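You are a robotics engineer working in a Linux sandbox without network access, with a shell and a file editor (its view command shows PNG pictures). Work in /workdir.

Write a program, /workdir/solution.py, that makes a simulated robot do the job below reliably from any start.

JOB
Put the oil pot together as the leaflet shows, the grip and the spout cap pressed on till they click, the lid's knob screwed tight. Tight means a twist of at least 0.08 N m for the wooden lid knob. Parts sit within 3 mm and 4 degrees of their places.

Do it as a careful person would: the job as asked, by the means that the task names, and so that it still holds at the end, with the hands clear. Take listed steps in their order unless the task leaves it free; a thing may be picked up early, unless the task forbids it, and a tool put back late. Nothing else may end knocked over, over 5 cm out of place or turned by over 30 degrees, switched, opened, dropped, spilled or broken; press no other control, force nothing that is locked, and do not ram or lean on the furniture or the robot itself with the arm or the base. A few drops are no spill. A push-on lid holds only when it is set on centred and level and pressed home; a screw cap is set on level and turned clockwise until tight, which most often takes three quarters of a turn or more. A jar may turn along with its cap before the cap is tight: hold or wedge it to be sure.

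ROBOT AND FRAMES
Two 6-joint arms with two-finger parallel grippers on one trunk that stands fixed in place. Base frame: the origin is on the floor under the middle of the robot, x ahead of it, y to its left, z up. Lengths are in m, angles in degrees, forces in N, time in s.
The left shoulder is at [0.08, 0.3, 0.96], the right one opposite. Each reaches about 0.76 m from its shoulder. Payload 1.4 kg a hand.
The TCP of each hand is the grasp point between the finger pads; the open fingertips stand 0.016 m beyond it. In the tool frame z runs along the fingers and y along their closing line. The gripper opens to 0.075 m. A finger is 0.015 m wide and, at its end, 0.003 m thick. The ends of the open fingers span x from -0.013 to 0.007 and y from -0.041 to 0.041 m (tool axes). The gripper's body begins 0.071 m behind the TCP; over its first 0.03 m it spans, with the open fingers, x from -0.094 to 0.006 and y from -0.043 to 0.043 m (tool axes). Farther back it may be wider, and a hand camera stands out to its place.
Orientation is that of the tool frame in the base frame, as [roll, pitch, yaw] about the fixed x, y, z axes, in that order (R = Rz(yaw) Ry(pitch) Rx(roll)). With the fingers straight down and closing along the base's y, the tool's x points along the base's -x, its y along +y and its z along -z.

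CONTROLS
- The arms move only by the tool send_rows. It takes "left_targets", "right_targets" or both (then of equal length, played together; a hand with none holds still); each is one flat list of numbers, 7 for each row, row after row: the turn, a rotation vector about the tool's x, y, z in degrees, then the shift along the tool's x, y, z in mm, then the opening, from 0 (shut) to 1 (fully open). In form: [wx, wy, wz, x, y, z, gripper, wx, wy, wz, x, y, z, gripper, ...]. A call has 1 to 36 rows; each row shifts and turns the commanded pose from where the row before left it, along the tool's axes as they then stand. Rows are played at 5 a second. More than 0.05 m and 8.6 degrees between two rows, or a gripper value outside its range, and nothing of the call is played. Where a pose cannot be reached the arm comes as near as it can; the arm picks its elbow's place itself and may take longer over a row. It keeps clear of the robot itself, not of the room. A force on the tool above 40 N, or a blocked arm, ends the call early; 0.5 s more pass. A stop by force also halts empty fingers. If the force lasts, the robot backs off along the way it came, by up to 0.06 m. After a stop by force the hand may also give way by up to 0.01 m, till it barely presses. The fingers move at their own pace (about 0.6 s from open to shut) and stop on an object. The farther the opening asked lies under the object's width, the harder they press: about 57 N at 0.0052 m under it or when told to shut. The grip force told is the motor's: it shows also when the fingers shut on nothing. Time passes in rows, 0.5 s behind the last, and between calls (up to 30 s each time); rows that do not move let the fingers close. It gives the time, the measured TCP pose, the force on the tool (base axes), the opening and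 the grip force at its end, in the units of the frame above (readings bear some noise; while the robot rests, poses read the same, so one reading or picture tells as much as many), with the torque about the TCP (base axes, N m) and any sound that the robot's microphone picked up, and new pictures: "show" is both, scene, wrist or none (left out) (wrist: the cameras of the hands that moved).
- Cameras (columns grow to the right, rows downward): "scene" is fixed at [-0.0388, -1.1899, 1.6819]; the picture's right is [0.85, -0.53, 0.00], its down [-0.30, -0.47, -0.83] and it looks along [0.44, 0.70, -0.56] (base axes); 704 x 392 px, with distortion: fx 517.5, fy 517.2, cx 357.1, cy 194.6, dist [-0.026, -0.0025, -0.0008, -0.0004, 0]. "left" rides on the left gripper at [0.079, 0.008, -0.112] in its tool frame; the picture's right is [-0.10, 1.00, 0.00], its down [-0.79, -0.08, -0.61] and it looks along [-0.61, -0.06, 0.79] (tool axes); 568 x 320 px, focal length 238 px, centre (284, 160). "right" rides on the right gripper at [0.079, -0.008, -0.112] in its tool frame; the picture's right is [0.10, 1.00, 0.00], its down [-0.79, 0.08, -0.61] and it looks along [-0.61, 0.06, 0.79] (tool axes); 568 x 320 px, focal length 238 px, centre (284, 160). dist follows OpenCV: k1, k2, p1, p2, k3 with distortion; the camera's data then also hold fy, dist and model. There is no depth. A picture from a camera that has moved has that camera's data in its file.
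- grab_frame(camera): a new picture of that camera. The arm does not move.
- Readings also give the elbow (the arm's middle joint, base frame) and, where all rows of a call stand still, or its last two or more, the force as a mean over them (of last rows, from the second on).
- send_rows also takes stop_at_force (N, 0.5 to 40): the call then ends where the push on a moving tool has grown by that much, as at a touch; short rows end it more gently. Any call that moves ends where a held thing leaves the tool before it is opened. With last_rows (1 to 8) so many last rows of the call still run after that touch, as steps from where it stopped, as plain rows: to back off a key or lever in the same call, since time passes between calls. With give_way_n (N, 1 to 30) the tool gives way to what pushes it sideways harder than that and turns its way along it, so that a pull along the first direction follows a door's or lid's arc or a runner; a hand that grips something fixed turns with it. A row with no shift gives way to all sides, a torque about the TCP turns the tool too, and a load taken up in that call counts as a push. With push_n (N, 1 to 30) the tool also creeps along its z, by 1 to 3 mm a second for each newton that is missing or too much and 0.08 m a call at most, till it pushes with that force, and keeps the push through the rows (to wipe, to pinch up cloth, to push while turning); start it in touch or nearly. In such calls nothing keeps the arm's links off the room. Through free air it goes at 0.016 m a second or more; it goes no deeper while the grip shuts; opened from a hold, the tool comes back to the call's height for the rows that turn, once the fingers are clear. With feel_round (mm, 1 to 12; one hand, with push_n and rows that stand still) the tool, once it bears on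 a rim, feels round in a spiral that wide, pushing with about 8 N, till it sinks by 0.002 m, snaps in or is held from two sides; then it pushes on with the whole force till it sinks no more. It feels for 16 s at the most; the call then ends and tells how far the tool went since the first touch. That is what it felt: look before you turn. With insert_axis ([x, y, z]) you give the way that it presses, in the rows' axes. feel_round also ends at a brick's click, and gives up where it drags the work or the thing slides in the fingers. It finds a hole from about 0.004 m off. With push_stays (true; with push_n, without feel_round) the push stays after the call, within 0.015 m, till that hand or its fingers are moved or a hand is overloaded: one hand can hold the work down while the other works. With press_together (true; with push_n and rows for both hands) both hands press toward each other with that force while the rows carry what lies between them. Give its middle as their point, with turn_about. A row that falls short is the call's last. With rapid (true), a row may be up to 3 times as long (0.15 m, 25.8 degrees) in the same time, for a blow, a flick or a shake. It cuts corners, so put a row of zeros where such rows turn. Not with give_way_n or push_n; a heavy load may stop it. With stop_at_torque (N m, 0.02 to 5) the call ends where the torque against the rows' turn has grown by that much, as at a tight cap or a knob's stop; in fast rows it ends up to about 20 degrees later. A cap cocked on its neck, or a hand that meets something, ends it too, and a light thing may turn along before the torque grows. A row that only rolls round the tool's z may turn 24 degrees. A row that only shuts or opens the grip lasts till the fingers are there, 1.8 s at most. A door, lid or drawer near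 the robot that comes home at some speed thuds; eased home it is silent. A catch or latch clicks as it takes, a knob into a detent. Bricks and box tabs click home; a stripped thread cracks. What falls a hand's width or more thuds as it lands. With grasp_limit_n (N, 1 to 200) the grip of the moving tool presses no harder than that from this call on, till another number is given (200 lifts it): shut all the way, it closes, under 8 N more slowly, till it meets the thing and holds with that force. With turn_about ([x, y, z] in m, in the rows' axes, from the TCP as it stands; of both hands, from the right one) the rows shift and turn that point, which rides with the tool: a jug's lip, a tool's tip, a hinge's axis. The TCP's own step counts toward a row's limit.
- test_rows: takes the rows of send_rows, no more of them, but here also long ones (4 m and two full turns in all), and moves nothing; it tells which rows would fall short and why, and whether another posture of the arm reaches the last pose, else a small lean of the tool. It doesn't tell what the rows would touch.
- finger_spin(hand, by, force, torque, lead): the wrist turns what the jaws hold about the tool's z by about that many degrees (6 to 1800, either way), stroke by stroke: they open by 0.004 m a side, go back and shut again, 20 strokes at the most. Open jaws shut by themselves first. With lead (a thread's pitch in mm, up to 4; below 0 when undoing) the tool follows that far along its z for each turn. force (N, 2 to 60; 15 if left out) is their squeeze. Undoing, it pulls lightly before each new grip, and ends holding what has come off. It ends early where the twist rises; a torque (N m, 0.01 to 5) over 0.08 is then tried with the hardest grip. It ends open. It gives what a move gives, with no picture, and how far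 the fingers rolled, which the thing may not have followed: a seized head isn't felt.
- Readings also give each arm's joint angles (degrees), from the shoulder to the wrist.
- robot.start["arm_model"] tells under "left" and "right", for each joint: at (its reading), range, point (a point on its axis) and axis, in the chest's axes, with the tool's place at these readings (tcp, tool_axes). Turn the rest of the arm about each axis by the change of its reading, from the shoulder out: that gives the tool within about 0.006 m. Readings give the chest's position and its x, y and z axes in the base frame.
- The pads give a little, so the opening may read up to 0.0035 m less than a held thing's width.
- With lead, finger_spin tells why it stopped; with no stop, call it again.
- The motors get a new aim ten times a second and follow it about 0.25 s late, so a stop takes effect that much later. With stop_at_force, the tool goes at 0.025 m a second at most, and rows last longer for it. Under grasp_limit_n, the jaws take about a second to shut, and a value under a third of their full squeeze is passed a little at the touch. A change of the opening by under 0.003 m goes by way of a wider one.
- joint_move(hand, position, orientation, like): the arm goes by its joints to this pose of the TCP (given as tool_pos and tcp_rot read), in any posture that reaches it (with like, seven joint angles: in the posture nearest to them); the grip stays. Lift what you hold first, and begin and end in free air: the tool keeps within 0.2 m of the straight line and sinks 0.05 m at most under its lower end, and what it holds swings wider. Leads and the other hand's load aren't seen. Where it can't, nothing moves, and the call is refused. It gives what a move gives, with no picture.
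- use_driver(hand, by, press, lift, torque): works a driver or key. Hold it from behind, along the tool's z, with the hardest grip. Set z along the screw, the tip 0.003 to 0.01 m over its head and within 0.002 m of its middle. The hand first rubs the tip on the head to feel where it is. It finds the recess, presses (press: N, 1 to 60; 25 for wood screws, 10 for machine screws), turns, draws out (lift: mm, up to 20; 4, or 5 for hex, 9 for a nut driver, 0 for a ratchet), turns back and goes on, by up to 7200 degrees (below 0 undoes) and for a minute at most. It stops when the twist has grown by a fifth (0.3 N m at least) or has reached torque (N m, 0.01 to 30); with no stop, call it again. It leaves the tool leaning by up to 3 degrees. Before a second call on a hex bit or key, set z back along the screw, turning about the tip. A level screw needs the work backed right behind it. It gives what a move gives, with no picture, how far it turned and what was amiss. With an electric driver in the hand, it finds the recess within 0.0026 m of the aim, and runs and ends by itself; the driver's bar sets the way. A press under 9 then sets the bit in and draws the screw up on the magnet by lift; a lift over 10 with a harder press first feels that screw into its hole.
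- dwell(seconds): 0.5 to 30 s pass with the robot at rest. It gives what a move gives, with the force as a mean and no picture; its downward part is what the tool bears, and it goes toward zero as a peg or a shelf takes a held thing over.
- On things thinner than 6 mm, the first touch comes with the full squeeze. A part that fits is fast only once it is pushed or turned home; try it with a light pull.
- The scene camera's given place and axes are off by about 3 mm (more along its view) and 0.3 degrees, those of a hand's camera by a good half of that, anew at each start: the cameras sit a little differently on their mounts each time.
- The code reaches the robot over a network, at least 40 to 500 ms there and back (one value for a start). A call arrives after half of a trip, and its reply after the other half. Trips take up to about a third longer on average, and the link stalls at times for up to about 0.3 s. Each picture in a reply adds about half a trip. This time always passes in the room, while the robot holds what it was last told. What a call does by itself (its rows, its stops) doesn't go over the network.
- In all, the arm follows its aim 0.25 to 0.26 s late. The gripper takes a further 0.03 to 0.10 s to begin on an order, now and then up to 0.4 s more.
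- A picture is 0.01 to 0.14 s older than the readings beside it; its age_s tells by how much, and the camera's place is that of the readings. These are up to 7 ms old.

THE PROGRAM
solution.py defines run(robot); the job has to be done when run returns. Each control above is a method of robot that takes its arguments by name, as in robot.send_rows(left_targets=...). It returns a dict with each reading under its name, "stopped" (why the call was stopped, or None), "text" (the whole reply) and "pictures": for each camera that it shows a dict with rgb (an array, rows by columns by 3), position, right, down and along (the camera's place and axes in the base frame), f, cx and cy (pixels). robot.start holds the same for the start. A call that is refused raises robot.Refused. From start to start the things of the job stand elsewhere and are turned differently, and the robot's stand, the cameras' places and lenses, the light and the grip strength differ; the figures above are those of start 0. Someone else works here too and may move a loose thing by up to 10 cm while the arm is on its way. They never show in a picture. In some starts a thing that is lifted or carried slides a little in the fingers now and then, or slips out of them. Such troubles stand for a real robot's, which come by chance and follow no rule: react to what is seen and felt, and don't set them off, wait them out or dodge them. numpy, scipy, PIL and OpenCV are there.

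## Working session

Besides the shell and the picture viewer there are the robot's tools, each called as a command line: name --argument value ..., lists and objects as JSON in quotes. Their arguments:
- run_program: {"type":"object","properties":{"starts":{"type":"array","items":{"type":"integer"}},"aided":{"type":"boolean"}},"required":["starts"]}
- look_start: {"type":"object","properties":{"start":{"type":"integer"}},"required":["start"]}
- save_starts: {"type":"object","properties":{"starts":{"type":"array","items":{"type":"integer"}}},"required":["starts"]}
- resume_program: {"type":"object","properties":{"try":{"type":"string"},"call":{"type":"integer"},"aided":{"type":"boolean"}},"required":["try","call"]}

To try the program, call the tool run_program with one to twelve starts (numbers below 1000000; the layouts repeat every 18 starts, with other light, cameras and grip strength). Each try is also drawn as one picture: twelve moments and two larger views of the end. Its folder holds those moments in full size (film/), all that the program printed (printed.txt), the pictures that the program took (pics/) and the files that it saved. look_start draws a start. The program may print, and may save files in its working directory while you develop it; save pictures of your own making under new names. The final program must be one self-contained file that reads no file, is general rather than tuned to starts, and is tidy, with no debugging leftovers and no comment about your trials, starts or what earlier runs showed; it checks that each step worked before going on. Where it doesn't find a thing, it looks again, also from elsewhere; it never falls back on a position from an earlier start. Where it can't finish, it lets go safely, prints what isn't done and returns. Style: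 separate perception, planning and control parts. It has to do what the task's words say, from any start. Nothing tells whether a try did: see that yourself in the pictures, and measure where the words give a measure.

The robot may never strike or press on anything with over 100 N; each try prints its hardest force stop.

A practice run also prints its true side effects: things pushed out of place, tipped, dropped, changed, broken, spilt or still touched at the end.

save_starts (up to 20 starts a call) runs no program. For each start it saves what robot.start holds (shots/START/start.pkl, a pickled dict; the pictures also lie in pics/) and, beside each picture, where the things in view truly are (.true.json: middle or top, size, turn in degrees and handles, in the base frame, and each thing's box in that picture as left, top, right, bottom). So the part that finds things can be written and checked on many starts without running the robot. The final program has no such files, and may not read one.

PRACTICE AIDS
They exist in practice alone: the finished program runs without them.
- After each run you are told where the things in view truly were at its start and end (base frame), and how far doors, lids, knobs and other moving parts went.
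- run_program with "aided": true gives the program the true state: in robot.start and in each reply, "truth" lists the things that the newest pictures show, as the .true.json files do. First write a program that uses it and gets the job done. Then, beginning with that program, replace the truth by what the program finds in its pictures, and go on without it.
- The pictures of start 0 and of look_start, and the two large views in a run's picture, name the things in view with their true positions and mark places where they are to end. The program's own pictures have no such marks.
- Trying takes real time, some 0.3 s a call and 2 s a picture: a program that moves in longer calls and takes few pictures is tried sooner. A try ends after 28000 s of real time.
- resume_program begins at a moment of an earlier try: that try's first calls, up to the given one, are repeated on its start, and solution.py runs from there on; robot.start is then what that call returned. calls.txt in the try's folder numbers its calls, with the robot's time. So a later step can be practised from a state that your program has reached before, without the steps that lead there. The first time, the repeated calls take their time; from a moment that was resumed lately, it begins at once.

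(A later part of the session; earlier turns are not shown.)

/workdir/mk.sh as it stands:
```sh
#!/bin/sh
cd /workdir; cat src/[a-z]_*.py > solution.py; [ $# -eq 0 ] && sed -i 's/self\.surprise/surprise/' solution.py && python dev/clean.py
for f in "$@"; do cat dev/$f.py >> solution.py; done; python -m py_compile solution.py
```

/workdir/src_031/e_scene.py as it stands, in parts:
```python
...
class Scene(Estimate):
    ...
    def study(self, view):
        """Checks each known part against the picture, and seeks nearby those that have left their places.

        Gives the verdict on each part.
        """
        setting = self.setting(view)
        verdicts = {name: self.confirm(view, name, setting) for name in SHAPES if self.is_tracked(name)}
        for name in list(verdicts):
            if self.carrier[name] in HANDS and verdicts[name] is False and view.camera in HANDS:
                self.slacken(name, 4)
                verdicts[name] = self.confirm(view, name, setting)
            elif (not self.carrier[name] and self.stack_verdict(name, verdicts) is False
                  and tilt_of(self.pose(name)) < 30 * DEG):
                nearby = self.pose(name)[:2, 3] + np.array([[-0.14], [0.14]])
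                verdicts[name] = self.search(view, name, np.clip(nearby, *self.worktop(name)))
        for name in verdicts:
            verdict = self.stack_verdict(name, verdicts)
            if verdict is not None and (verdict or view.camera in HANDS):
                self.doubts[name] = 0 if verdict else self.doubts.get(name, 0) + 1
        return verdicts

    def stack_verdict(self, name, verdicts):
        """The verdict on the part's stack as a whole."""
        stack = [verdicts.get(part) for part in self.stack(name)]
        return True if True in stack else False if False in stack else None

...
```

```bash
cd /workdir && sed -n 1,72p src/b_shapes.py; cat src/d_filter.py | sed -n 14,176p
```

```text
def bore(radius, depth):
    return (0, depth), (radius, depth, HOLE), (radius, 0, HOLE)


SHAPES = {
    "pot": Shape([profile(CREAM, (0, 0), (55, 0), (57.9, 3), (57.9, 99), (56, 99), (56, 3), (0, 3)),
                  profile(STEEL, (0, 0), (4.6, 0), (4.6, 17), (12, 17), (12, 21.6), (4.8, 21.6), (4.8, 60.4),
                          (0, 60.4), x=97),
                  profile(CREAM, (0, 60), (7.6, 60), (7.6, 78.3), (11, 78.3), (11, 82.3), (7, 82.3), (7, 91.5),
                          (5.6, 93.3), (4.4, 93.3), (0, 93.3, BLACK), x=-84.2)],
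                 plates=[(57, 88, -8, 8, 19.3)], ring=(57, 98.9, 3)),
    "cup": Shape([profile(RED, (0, 0), (30.4, 0), (30.4, 32), (51.4, 32), (52.6, 33.7), (52.6, 57.6), (59.6, 57.6),
                          (59.6, 58.6), (51.4, 58.6), (51.4, 78), (50.6, 78), (50.6, 32.6), (30, 32.4), (30, 1),
                          (0, 1))]),
    "cartridge": Shape([profile(CREAM, (0, 0), (25, 0), (27.9, 2), (27.9, 9), (27.9, 34.3, BLACK), (27.9, 40.5),
                                (0, 40.5))]),
    "strainer": Shape([profile(STEEL, (0, 0), (29.5, 0), (48.4, 23), (55.5, 23), (55.5, 23.7), (47.6, 23.7),
                               (30.9, 2.2), (0, 2.2))], plates=[(-11.2, 11.2, -82.4, -54, 23.7)]),
    "grip": Shape([profile(WOOD, *bore(5, 40), (13.9, 0), (13.9, 60.8), (9.1, 66), (0, 66))]),
    "knob": Shape([profile(WOOD, *bore(3, 10), (10.6, 0), (10.6, 12), (16.9, 13), (16.9, 22), (13, 26), (0, 26))]),
    "cap": Shape([profile(RED, *bore(7.5, 12), (10.9, 0), (10.9, 15.7), (9.1, 18), (0, 18))]),
    "lid": Shape([profile(CREAM, (0, 0), (43, 0), (43, 8.1), (55.4, 8.1), (11.7, 16.3), (11.7, 25.6, STEEL),
                          (2.8, 25.6, STEEL), (2.8, 35, STEEL), (0, 35, STEEL))], ring=(55.4, 8.1, 2)),
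}

# Where each part goes, in the leaflet's order: on which part, the place of its foot there, how far it slides in,
# and how proud it may seem to stand once it is set on.
Seat = namedtuple("Seat", "carrier foot depth proud")
SEATS = {name: Seat(carrier, np.array([x, 0, z]) * MM, depth * MM, proud * MM) for name, carrier, x, z, depth, proud in (
    ("grip", "pot", 97, 21.6, 39, 3), ("cap", "pot", -84.2, 82.3, 11, 3), ("cup", "pot", 0, 44, 56, 4),
    ("cartridge", "cup", 0, 4, 74, 6), ("strainer", "cup", 0, 55.6, 23, 3), ("lid", "strainer", 0, 18.8, 6, 3),
    ("knob", "lid", 0, 25.6, 9.4, 6))}
CLICKING = ("grip", "cap")
LOOSE = ("cup", "strainer", "lid")
HANDLES = {"strainer": "strainer", "lid": "knob"}  # what is pinched to shift a part where it sits


def foot_on_pot(name):
    return np.zeros(3) if name == "pot" else SEATS[name].foot + foot_on_pot(SEATS[name].carrier)


# Cuts through a finger from its tip back, in tool axes (mm): z, the far edge's x and the thickness.
FINGER_CUTS = np.array([(16, -6, 2.5), (-10, -30, 6), (-30, -53, 13.5), (-50, -92, 21), (-70, -94, 21)]) * MM
FINGER_EDGE = 6.5 * MM
TIP_CORNERS = np.array([(x, 0, FINGER_CUTS[0, 0]) for x in (FINGER_CUTS[0, 1], FINGER_EDGE)])
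PAD = np.array([-1, 0, 11]) * MM
PALM = np.array(list(itertools.product((-94, 4), (-44, 44), (-62, -100)))) * MM
MOTOR = np.array(list(itertools.product((-74, -14), (-30, 30), (-100, -200)))) * MM
CAMERA = np.array([79, 0, -112]) * MM


def hand_pieces(opening):
    """The hand as convex pieces of eight corners, the fingertips first."""
    fingers = [np.array([((cut[1], FINGER_EDGE)[near], side * (opening / 2 + outer * cut[2]), cut[0])
                         for near in (0, 1) for outer in (0, 1) for cut in FINGER_CUTS[i:i + 2]])
               for i in range(len(FINGER_CUTS) - 1) for side in (-1, 1)]
    return fingers + [PALM, MOTOR]


def cube(half):
    return np.array(list(itertools.product((-half, half), repeat=3)))


class Hull:
    """A dark body made of convex pieces, each given by its corners."""

    def __init__(self, pieces):
        planes = [np.unique(ConvexHull(piece).equations.round(6), axis=0) for piece in pieces]
        self.first = np.cumsum([0] + [len(some) for some in planes[:-1]])
        self.planes = np.vstack(planes) - [0, 0, 0, 1.5 * MM]

    def cast(self, origin, rays):

def spread(level, height, tilt, yaw):
    """Standard deviations of a pose, from mm and degrees."""
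    return np.array([level * MM, level * MM, height * MM, tilt * DEG, tilt * DEG, yaw * DEG])


class Estimate:
    """A Kalman filter over the arms' joint errors, the cameras' mounts and the poses of the parts.

    A part's pose is kept relative to its carrier: the room (None), a hand or another part.
    """

    PLAY = np.array([0.06, 0.05, 0.07, 0.09, 0.09, 0.09]) * DEG
    BACKLASH = np.array([0.07, 0.0, 0.0, 0.0, 0.025, 0.025]) * DEG

    def __init__(self, chains):
        self.chains = chains
        blocks = {"scene": spread(3, 6, 0.35, 0.35)}
        for hand in HANDS:
            blocks[hand, "foot"] = spread(4.5, 3, 0.35, 0.2)
            blocks[hand, "offset"] = np.array([0.4, 0.5, 0.7, 2.5, 2.0, 3.0]) * DEG
            blocks[hand, "sag"] = np.full(3, 0.8 * DEG)
            blocks[hand, "play"] = self.PLAY
            blocks[hand] = spread(2, 2.5, 0.25, 0.25)
        blocks.update({name: spread(1, 1, 1, 1) for name in SHAPES})
        ends = np.cumsum([len(block) for block in blocks.values()])
        self.at = {key: slice(end - len(block), end) for (key, block), end in zip(blocks.items(), ends)}
        self.mean = np.zeros(ends[-1])
        root = np.diag(np.concatenate(list(blocks.values())))
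        for hand in HANDS:
            foot, wrist = self.at[hand, "foot"].start, self.at[hand, "offset"].start + 3
            root[foot, wrist] = 0.22 * root[wrist, wrist]  # the readings err more in angle than in place
            self.mean[foot + 4] = -0.9 * DEG
            self.mean[self.at[hand, "sag"]] = np.array([1.5, 0.4, 1.3]) * DEG
        self.covariance = root @ root.T
        self.readings, self.local, self.carrier = {}, {}, {}

    def note(self, reply):
        """Takes up new readings; the play of the joints is forgotten as they move."""
        readings = {hand: read_hand(reply, hand) for hand in HANDS}
        for hand, before in self.readings.items():
            moved = readings[hand].joints - before.joints
            readings[hand].slack[:] = np.clip(before.slack - moved, -self.BACKLASH, self.BACKLASH)
            kept = np.exp(-0.02 - np.abs(moved).max() / (8 * DEG))
            self.fade((hand, "play"), kept, self.PLAY * np.sqrt(1 - kept ** 2))
        self.readings = readings

    def fade(self, key, kept, deviation):
        at = self.at[key]
        self.mean[at] *= kept
        self.covariance[at] *= np.reshape(kept, (-1, 1))
        self.covariance[:, at] *= kept
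        self.covariance[at, at] += np.diag(deviation ** 2) if deviation.ndim == 1 else deviation @ deviation.T

    def place(self, name, carrier, local, deviation):
        """Starts the part's pose afresh."""
        self.carrier[name], self.local[name] = carrier, local
        self.fade(name, 0.0, deviation)

    def loosen(self, name, deviation):
        self.fade(name, 1.0, deviation)

    def relax(self, name, local, kept, deviation):
        """Keeps only these shares of how the part's pose differs from the given one."""
        self.local[name] = local @ step_to_pose(pose_to_step(inverse(local) @ self.local[name]) * kept)
        self.fade(name, kept, deviation)

    def turn(self, name, angle):
        """Turns the part about its own axis."""
        spin = upright((0, 0, 0), angle)
        self.local[name] = self.local[name] @ spin
        change = np.eye(len(self.mean))
        change[self.at[name], self.at[name]] = adjoint(inverse(spin))
        self.covariance = change @ self.covariance @ change.T

    def forget(self, name):
        self.local.pop(name, None)
        self.carrier.pop(name, None)

    def correction(self, hand, joints, slack=0.0):
        """What turns the hand's read pose into the true one, and its twists by the filter's state."""
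        chain = self.chains[hand]
        offset, play, sag = (self.at[hand, key] for key in ("offset", "play", "sag"))
        read, by_joint, _ = chain.forward(joints)
        levers = (skew(read[:3, 3]) @ by_joint[3:] - by_joint[:3])[2, 1:4]
        errors = self.mean[offset] + self.mean[play] + slack
        errors[1:4] += self.mean[sag] * levers
        true, by_joint, _ = chain.forward(joints + errors)
        foot, twists = self.adjusted((hand, "foot"), frame(chain.base), np.zeros((6, len(self.mean))))
        twists[:, offset] = twists[:, play] = by_joint
        twists[:, sag] = by_joint[:, 1:4] * levers
        return foot @ frame(-chain.base) @ true @ inverse(read), twists

    def joints_for(self, hand, pose):
        """About the joint angles that are read when the hand truly has this pose."""
        chain = self.chains[hand]
        foot = frame(chain.base) @ step_to_pose(self.mean[self.at[hand, "foot"]]) @ frame(-chain.base)
        joints = chain.solve(inverse(foot) @ pose) - self.mean[self.at[hand, "offset"]]
        reach = length((pose[:3, 3] - chain.base)[:2])
        joints[1:3] += self.mean[self.at[hand, "sag"]][:2] * [-reach, -0.7 * reach]
        return joints

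    def aim_for(self, hand, pose):
        """The pose that is read when the hand truly has this one."""
        return inverse(self.correction(hand, self.joints_for(hand, pose))[0]) @ pose

    def locate(self, name, readings=None):
        """Pose of a hand or part (None: the room) in the base frame, and its twists by the state."""
        if name is None:
            return np.eye(4), np.zeros((6, len(self.mean)))
        if name in HANDS:
            reading = (readings or self.readings)[name]
            change, twists = self.correction(name, reading.joints, reading.slack)
            return change @ reading.pose, twists
        pose, twists = self.locate(self.carrier[name], readings)
        return self.adjusted(name, pose @ self.local[name], twists)

    def locate_camera(self, view):
        if view.camera not in HANDS:
            return self.adjusted(view.camera, view.told_pose, self.locate(None)[1])
        pose, twists = self.locate(view.camera, view.readings)
        return self.adjusted(view.camera, pose @ inverse(view.readings[view.camera].pose) @ view.told_pose, twists)

    def adjusted(self, key, pose, twists):
        pose = pose @ step_to_pose(self.mean[self.at[key]])
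        twists[:, self.at[key]] = adjoint(pose)
        return pose, twists

    @staticmethod
    def relative(viewer, thing):
        return inverse(viewer[0]) @ thing[0], adjoint(inverse(thing[0])) @ (thing[1] - viewer[1])

    def in_view(self, view, name):
        return self.relative(self.locate_camera(view), self.locate(name, view.readings))

    def pose(self, name):
        return self.locate(name)[0]

    def fuse(self, view, name, fit, gate):
        """Takes up a fit, unless it is more surprising (chi square) than the gate. Tells whether it did."""
        floor = np.diag(spread(1, 1, 0, 0) * length(fit.pose[:3, 3]) * 0.8 + spread(0, 0, 0.15, 0.1)) ** 2
        damping = np.linalg.inv(np.eye(6) + fit.information @ floor)
        information, gradient = damping @ fit.information, damping @ fit.gradient
        before = self.mean
        for _ in range(3):
            pose, twists = self.in_view(view, name)
            residual = gradient - information @ (pose_to_step(inverse(fit.pose) @ pose) + twists @ (before - self.mean))
            shared = self.covariance @ twists.T
            gain = np.linalg.inv(np.eye(6) + information @ twists @ shared)
            pull = gain @ residual
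            self.mean = before + shared @ pull
        self.surprise = pull @ twists @ shared @ pull
        if self.surprise > gate:
            self.mean = before
            return False
        self.covariance = self.covariance - shared @ gain @ information @ shared.T
        self.covariance = (self.covariance + self.covariance.T) / 2
        for part in self.local:
            self.local[part] = self.local[part] @ step_to_pose(self.mean[self.at[part]])
            self.mean[self.at[part]] = 0
        return True
```

```bash
cd /workdir && cat dev/edit.py && python - <<'EOF'
import re
p='src/e_scene.py'; s=open(p).read()
a="""        for name in verdicts:
            verdict = self.stack_verdict(name, verdicts)"""
b="""        for name in self.local:
            verdict = self.stack_verdict(name, verdicts)"""
assert a in s
open(p,'w').write(s.replace(a,b))
EOF
./mk.sh spy && cat dev/sb.sh dev/fin.sh
```

```text
def edit(p,*pairs):
    s=open(p).read()
    for a,b in zip(pairs[::2],pairs[1::2]):
        assert s.count(a)==1,(p,a,s.count(a))
        s=s.replace(a,b)
    open(p,'w').write(s)
#!/bin/sh
# sb.sh RUN PATTERN [before] [after]
grep -v -E "fingers|backoff|CHECKP" /workdir/runs/$1/trace.txt | sed -E 's/ [0-9]+s [0-9]+r//; s/<run_path>.Setback: //; s/  +/ /g' | grep -B${3:-6} -A${4:-0} -E "SETBACK.*$2" | cut -c1-${W:-260}
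#!/bin/sh
for d in /workdir/runs/$1*; do echo -n "${d##*start}: "; sed -n '/END/,$p' $d/trace.txt | grep -E "SITS (cup|strainer|lid)|REL" | sed 's/^\[[^]]*\]//; s/SITS//; s/lidyaw.*//; s/ t0//' | tr '\n' ' ' | sed 's/  */ /g; s/\[ /[/g'; echo; done
```

run_program --starts '[238,241]' --aided true

```text
start 238: the program ran to its end; ended at 966 s after 544 calls; force stops 0; side effects: none; picture: runs/032_start238/film.png
truly, at the start (base frame, m): oil pot middle [0.462, -0.133, 0.838], turned 178.0 degrees; filter cup middle [0.504, 0.034, 0.827], turned -70.0 degrees; charcoal cartridge middle [0.505, -0.393, 0.809], turned -114.0 degrees; mesh strainer middle [0.497, -0.269, 0.8], turned -90.0 degrees; oil pot lid middle [0.453, 0.342, 0.805], turned -108.0 degrees; wooden lid knob middle [0.47, -0.458, 0.801], turned 145.0 degrees; wooden grip middle [0.368, 0.081, 0.821], turned 137.0 degrees; spout cap middle [0.396, 0.009, 0.797], turned -163.0 degrees; white bowl with a dark rim middle [0.68, 0.2, 0.81], turned -90.0 degrees; top drawer middle [0.571, 0.131, 0.672], slid to 0.0 (shut 0.0, open 0.475); right knob of the stove middle [0.625, 0.55, 0.832], turned to 0.0 degrees (shut 0.0, open 160.0); green prep board middle [0.47, -0.064, 0.784], turned -90.0 degrees; second drawer middle [0.571, 0.131, 0.553], slid to 0.0 (shut 0.0, open 0.475); saucepan middle [0.752, 0.426, 0.967], turned -125.0 degrees; right pan support middle [0.8, 0.494, 0.898], turned -90.0 degrees
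truly, at the end (base frame, m): oil pot middle [0.463, -0.133, 0.838], turned 179.0 degrees; filter cup middle [0.472, -0.132, 0.871], turned -72.0 degrees; mesh strainer middle [0.47, -0.118, 0.9], turned 179.0 degrees; oil pot lid middle [0.471, -0.132, 0.924], turned -35.0 degrees; wooden lid knob middle [0.471, -0.132, 0.945], turned -33.0 degrees; wooden grip middle [0.373, -0.13, 0.843], turned 100.0 degrees; spout cap middle [0.554, -0.135, 0.879], turned 171.0 degrees; chilli middle [0.645, -0.35, 0.813], turned -96.0 degrees; right knob of the stove middle [0.625, 0.55, 0.832], turned to 0.0 degrees (shut 0.0, open 160.0); green prep board middle [0.471, -0.064, 0.784], turned -90.0 degrees; chilli middle [0.685, -0.35, 0.812], turned -82.0 degrees
truly, parts that move: top drawer slides from 0 (shut) to 475 (open) mm: 0 at the start, 0 to 0 on the way, 0 at the end; right knob of the stove turns from 0 (shut) to 160 (open) degrees: 0 at the start, 0 to 0 on the way, 0 at the end; second drawer slides from 0 (shut) to 475 (open) mm: 0 at the start, 0 to 0 on the way, 0 at the end; dry goods cupboard door turns from 0 (shut) to 108 (open) degrees: 0 at the start, 0 to 0 on the way, 0 at the end; third drawer slides from 0 (shut) to 475 (open) mm: 0 at the start, 0 to 0 on the way, 0 at the end
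Done: find the parts.
Done: put the grip on.
Done: put the cap on.
Done: put the cup on.
Done: put the cartridge on.
Done: put the strainer on.
Setback: stopped in row 10 (left hand): the held thing left the tool; the commanded pose is now the measured one.
Done: put the lid on.
Done: put the knob on.
Done: screw the knob tight.
Done: set the strainer and the lid straight.
The oil pot is put together.

start 241: the program ran to its end; ended at 949 s after 469 calls; force stops 0; side effects: none; picture: runs/032_start241/film.png
truly, at the start (base frame, m): oil pot middle [0.5, 0.043, 0.838], turned -90.0 degrees; filter cup middle [0.53, 0.228, 0.827], turned 173.0 degrees; charcoal cartridge middle [0.501, -0.259, 0.809], turned 77.0 degrees; mesh strainer middle [0.497, -0.155, 0.8], turned -90.0 degrees; oil pot lid middle [0.42, 0.457, 0.805], turned 26.0 degrees; wooden lid knob middle [0.423, -0.316, 0.801], turned 170.0 degrees; wooden grip middle [0.396, -0.119, 0.821], turned -178.0 degrees; spout cap middle [0.384, -0.215, 0.797], turned 43.0 degrees; chilli middle [0.645, -0.25, 0.813], turned -96.0 degrees; chilli middle [0.685, -0.25, 0.812], turned -82.0 degrees; green prep board middle [0.47, 0.05, 0.784], turned -90.0 degrees; wooden board middle [0.75, -0.245, 0.791], turned 0.0 degrees; garlic bulb middle [0.75, -0.2, 0.828], turned -90.0 degrees; dry goods cupboard door middle [0.369, -0.196, 0.448], turned to 0.0 degrees (shut 0.0, open 108.0); ginger root middle [0.84, -0.245, 0.816], turned -70.0 degrees
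truly, at the end (base frame, m): oil pot middle [0.5, 0.043, 0.838], turned -91.0 degrees; filter cup middle [0.501, 0.048, 0.871], turned 143.0 degrees; mesh strainer middle [0.486, 0.049, 0.9], turned -91.0 degrees; oil pot lid middle [0.5, 0.048, 0.924], turned -30.0 degrees; wooden lid knob middle [0.5, 0.049, 0.945], turned -161.0 degrees; wooden grip middle [0.499, -0.047, 0.843], turned 165.0 degrees; spout cap middle [0.501, 0.134, 0.879], turned 39.0 degrees; chilli middle [0.645, -0.25, 0.813], turned -96.0 degrees; green prep board middle [0.47, 0.05, 0.784], turned -90.0 degrees
truly, parts that move: dry goods cupboard door turns from 0 (shut) to 108 (open) degrees: 0 at the start, 0 to 0 on the way, 0 at the end; right knob of the stove turns from 0 (shut) to 160 (open) degrees: 0 at the start, 0 to 0 on the way, 0 at the end; top drawer slides from 0 (shut) to 475 (open) mm: 0 at the start, 0 to 0 on the way, 0 at the end; second drawer slides from 0 (shut) to 475 (open) mm: 0 at the start, 0 to 0 on the way, 0 at the end; right pan cupboard door turns from 0 (shut) to 108 (open) degrees: 0 at the start, 0 to 0 on the way, 0 at the end
Done: find the parts.
Done: put the grip on.
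Setback: the cap is not where it was.
Done: put the cap on.
Done: put the cup on.
Done: put the cartridge on.
Done: put the strainer on.
Setback: stopped in row 13 (left hand): the held thing left the tool; the commanded pose is now the measured one.
Done: put the lid on.
Done: put the knob on.
Done: screw the knob tight.
Done: set the strainer and the lid straight.
The oil pot is put together.
```

```bash
cd /workdir && grep -l "slipped\|left the tool" runs/*/printed.txt; cat dev/meas.py; for r in 032_start238 032_start241; do grep -A12 LOST runs/$r/trace.txt | cut -c1-200; done
```

```text
runs/009_start4/printed.txt
runs/017_start11/printed.txt
runs/018_start10/printed.txt
runs/022_start100/printed.txt
runs/025_start209/printed.txt
runs/025_start210/printed.txt
runs/027_start125/printed.txt
runs/027_start142/printed.txt
runs/029_start230/printed.txt
runs/029_start236/printed.txt
runs/031_start238/printed.txt
runs/031_start241/printed.txt
runs/032_start238/printed.txt
runs/032_start241/printed.txt
import numpy as np,sys
# start pot(x y yaw) cup(x y) strainer(x y yaw) lid(x y), mm
for l in sys.stdin:
    s,px,py,pw,cx,cy,sx,sy,sw,lx,ly=map(float,l.split()); a,b=np.radians([pw,sw])
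    ax=np.array([px,py])-7*np.array([np.cos(a),np.sin(a)]); st=np.array([sx,sy])+13.5*np.array([-np.sin(b),np.cos(b)])
    print(int(s),'cup %.1f strainer %.1f lid %.1f mm; strainer turn %d'%(*[np.linalg.norm(p-ax) for p in ([cx,cy],st,[lx,ly])],sw-pw))
[272 457s 520r] LOST lid [524.8 166.4 928.5] by left
[272 457s 520r]   backoff left [518.7 168.  961.4]
[272 457s 520r]   backoff right [ 285.9 -379.2  998.3]
[272 457s 520r] CHECKPOINT rec
[272 457s 520r] SEEK lid
[273 460s 523r]   travel left [526.2 166.  849.6] q [17. 44. 72. 45. 91.  0.] err [ 0.3 -0.1 -2.4  0.   0.5 -0.3]
[274 461s 524r] look 63 left pot+.80/41/.0/.0/2 cap+1.00/18/1.0/.5/0
[274 461s 525r]   search 63 lid True [(0.97, [537.0, 175.0], 0), (0.92, [527.0, 175.0], 9)] err[-0.4  3.7  0.6] tilt 0.1/0
[274 461s 525r] found lid err[-0.4  3.7  0.6] tilt 0.1/0
[274 461s 526r]   lie lid True 1 [81.5  0. ] err[-0.6  3.7  0.5] tilt 0.1/0
[275 466s 530r]   travel left [527.1 177.4 918.9] q [ 16.  19. 105.  11.  94.   2.] err [ 0.3  0.   1.4 -0.2 -0.5  0.2]
[276 467s 531r] look 64 left lid+1.00/179/1.0/1.0/11 cap+.94/15/1.0/.7/0 lid+1.00/73/1.0/.2/4
[278 470s 534r] look 65 left cap+.90/18/1.0/.5/2 lid+.82/137/1.0/.8/3
[243 468s 511r] LOST lid [419.7 450.6 863.3] by left
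[243 468s 511r]   backoff left [417.1 451.6 898.8]
[243 468s 511r]   backoff right [ 287.  -382.6  998.4]
[243 468s 511r] CHECKPOINT rec
[243 468s 511r] SEEK lid
[244 470s 513r]   travel left [421.1 451.2 841.6] q [-24.  24. 107.  28.  90.   1.] err [-0.2 -2.7 -3.2 -0.2  0.6 -0.4]
[245 471s 515r] look 60 left 
[245 471s 517r]   search 60 lid True [(1.0, [417.0, 462.0], 0), (0.95, [414.0, 467.0], 9)] err[ 0.7 -2.4 -0. ] tilt 6.8/7
[245 471s 517r] found lid err[ 0.7 -2.4 -0. ] tilt 6.8/7
[245 471s 518r]   lie lid True 1 [84.9  0. ] err[ 0.2 -2.2  0. ] tilt 6.8/7
[246 477s 521r]   travel left [415.2 469.6 920.4] q [-30.  16. 100.  40.  82.  -1.] err [ 0.2  0.9  1.4  0.3 -0.3 -0.1]
[247 478s 522r] look 61 left lid+1.00/184/1.0/1.0/2 lid+.99/101/1.0/.7/1
[249 481s 525r] look 62 left lid+.99/182/1.0/1.0/0
```

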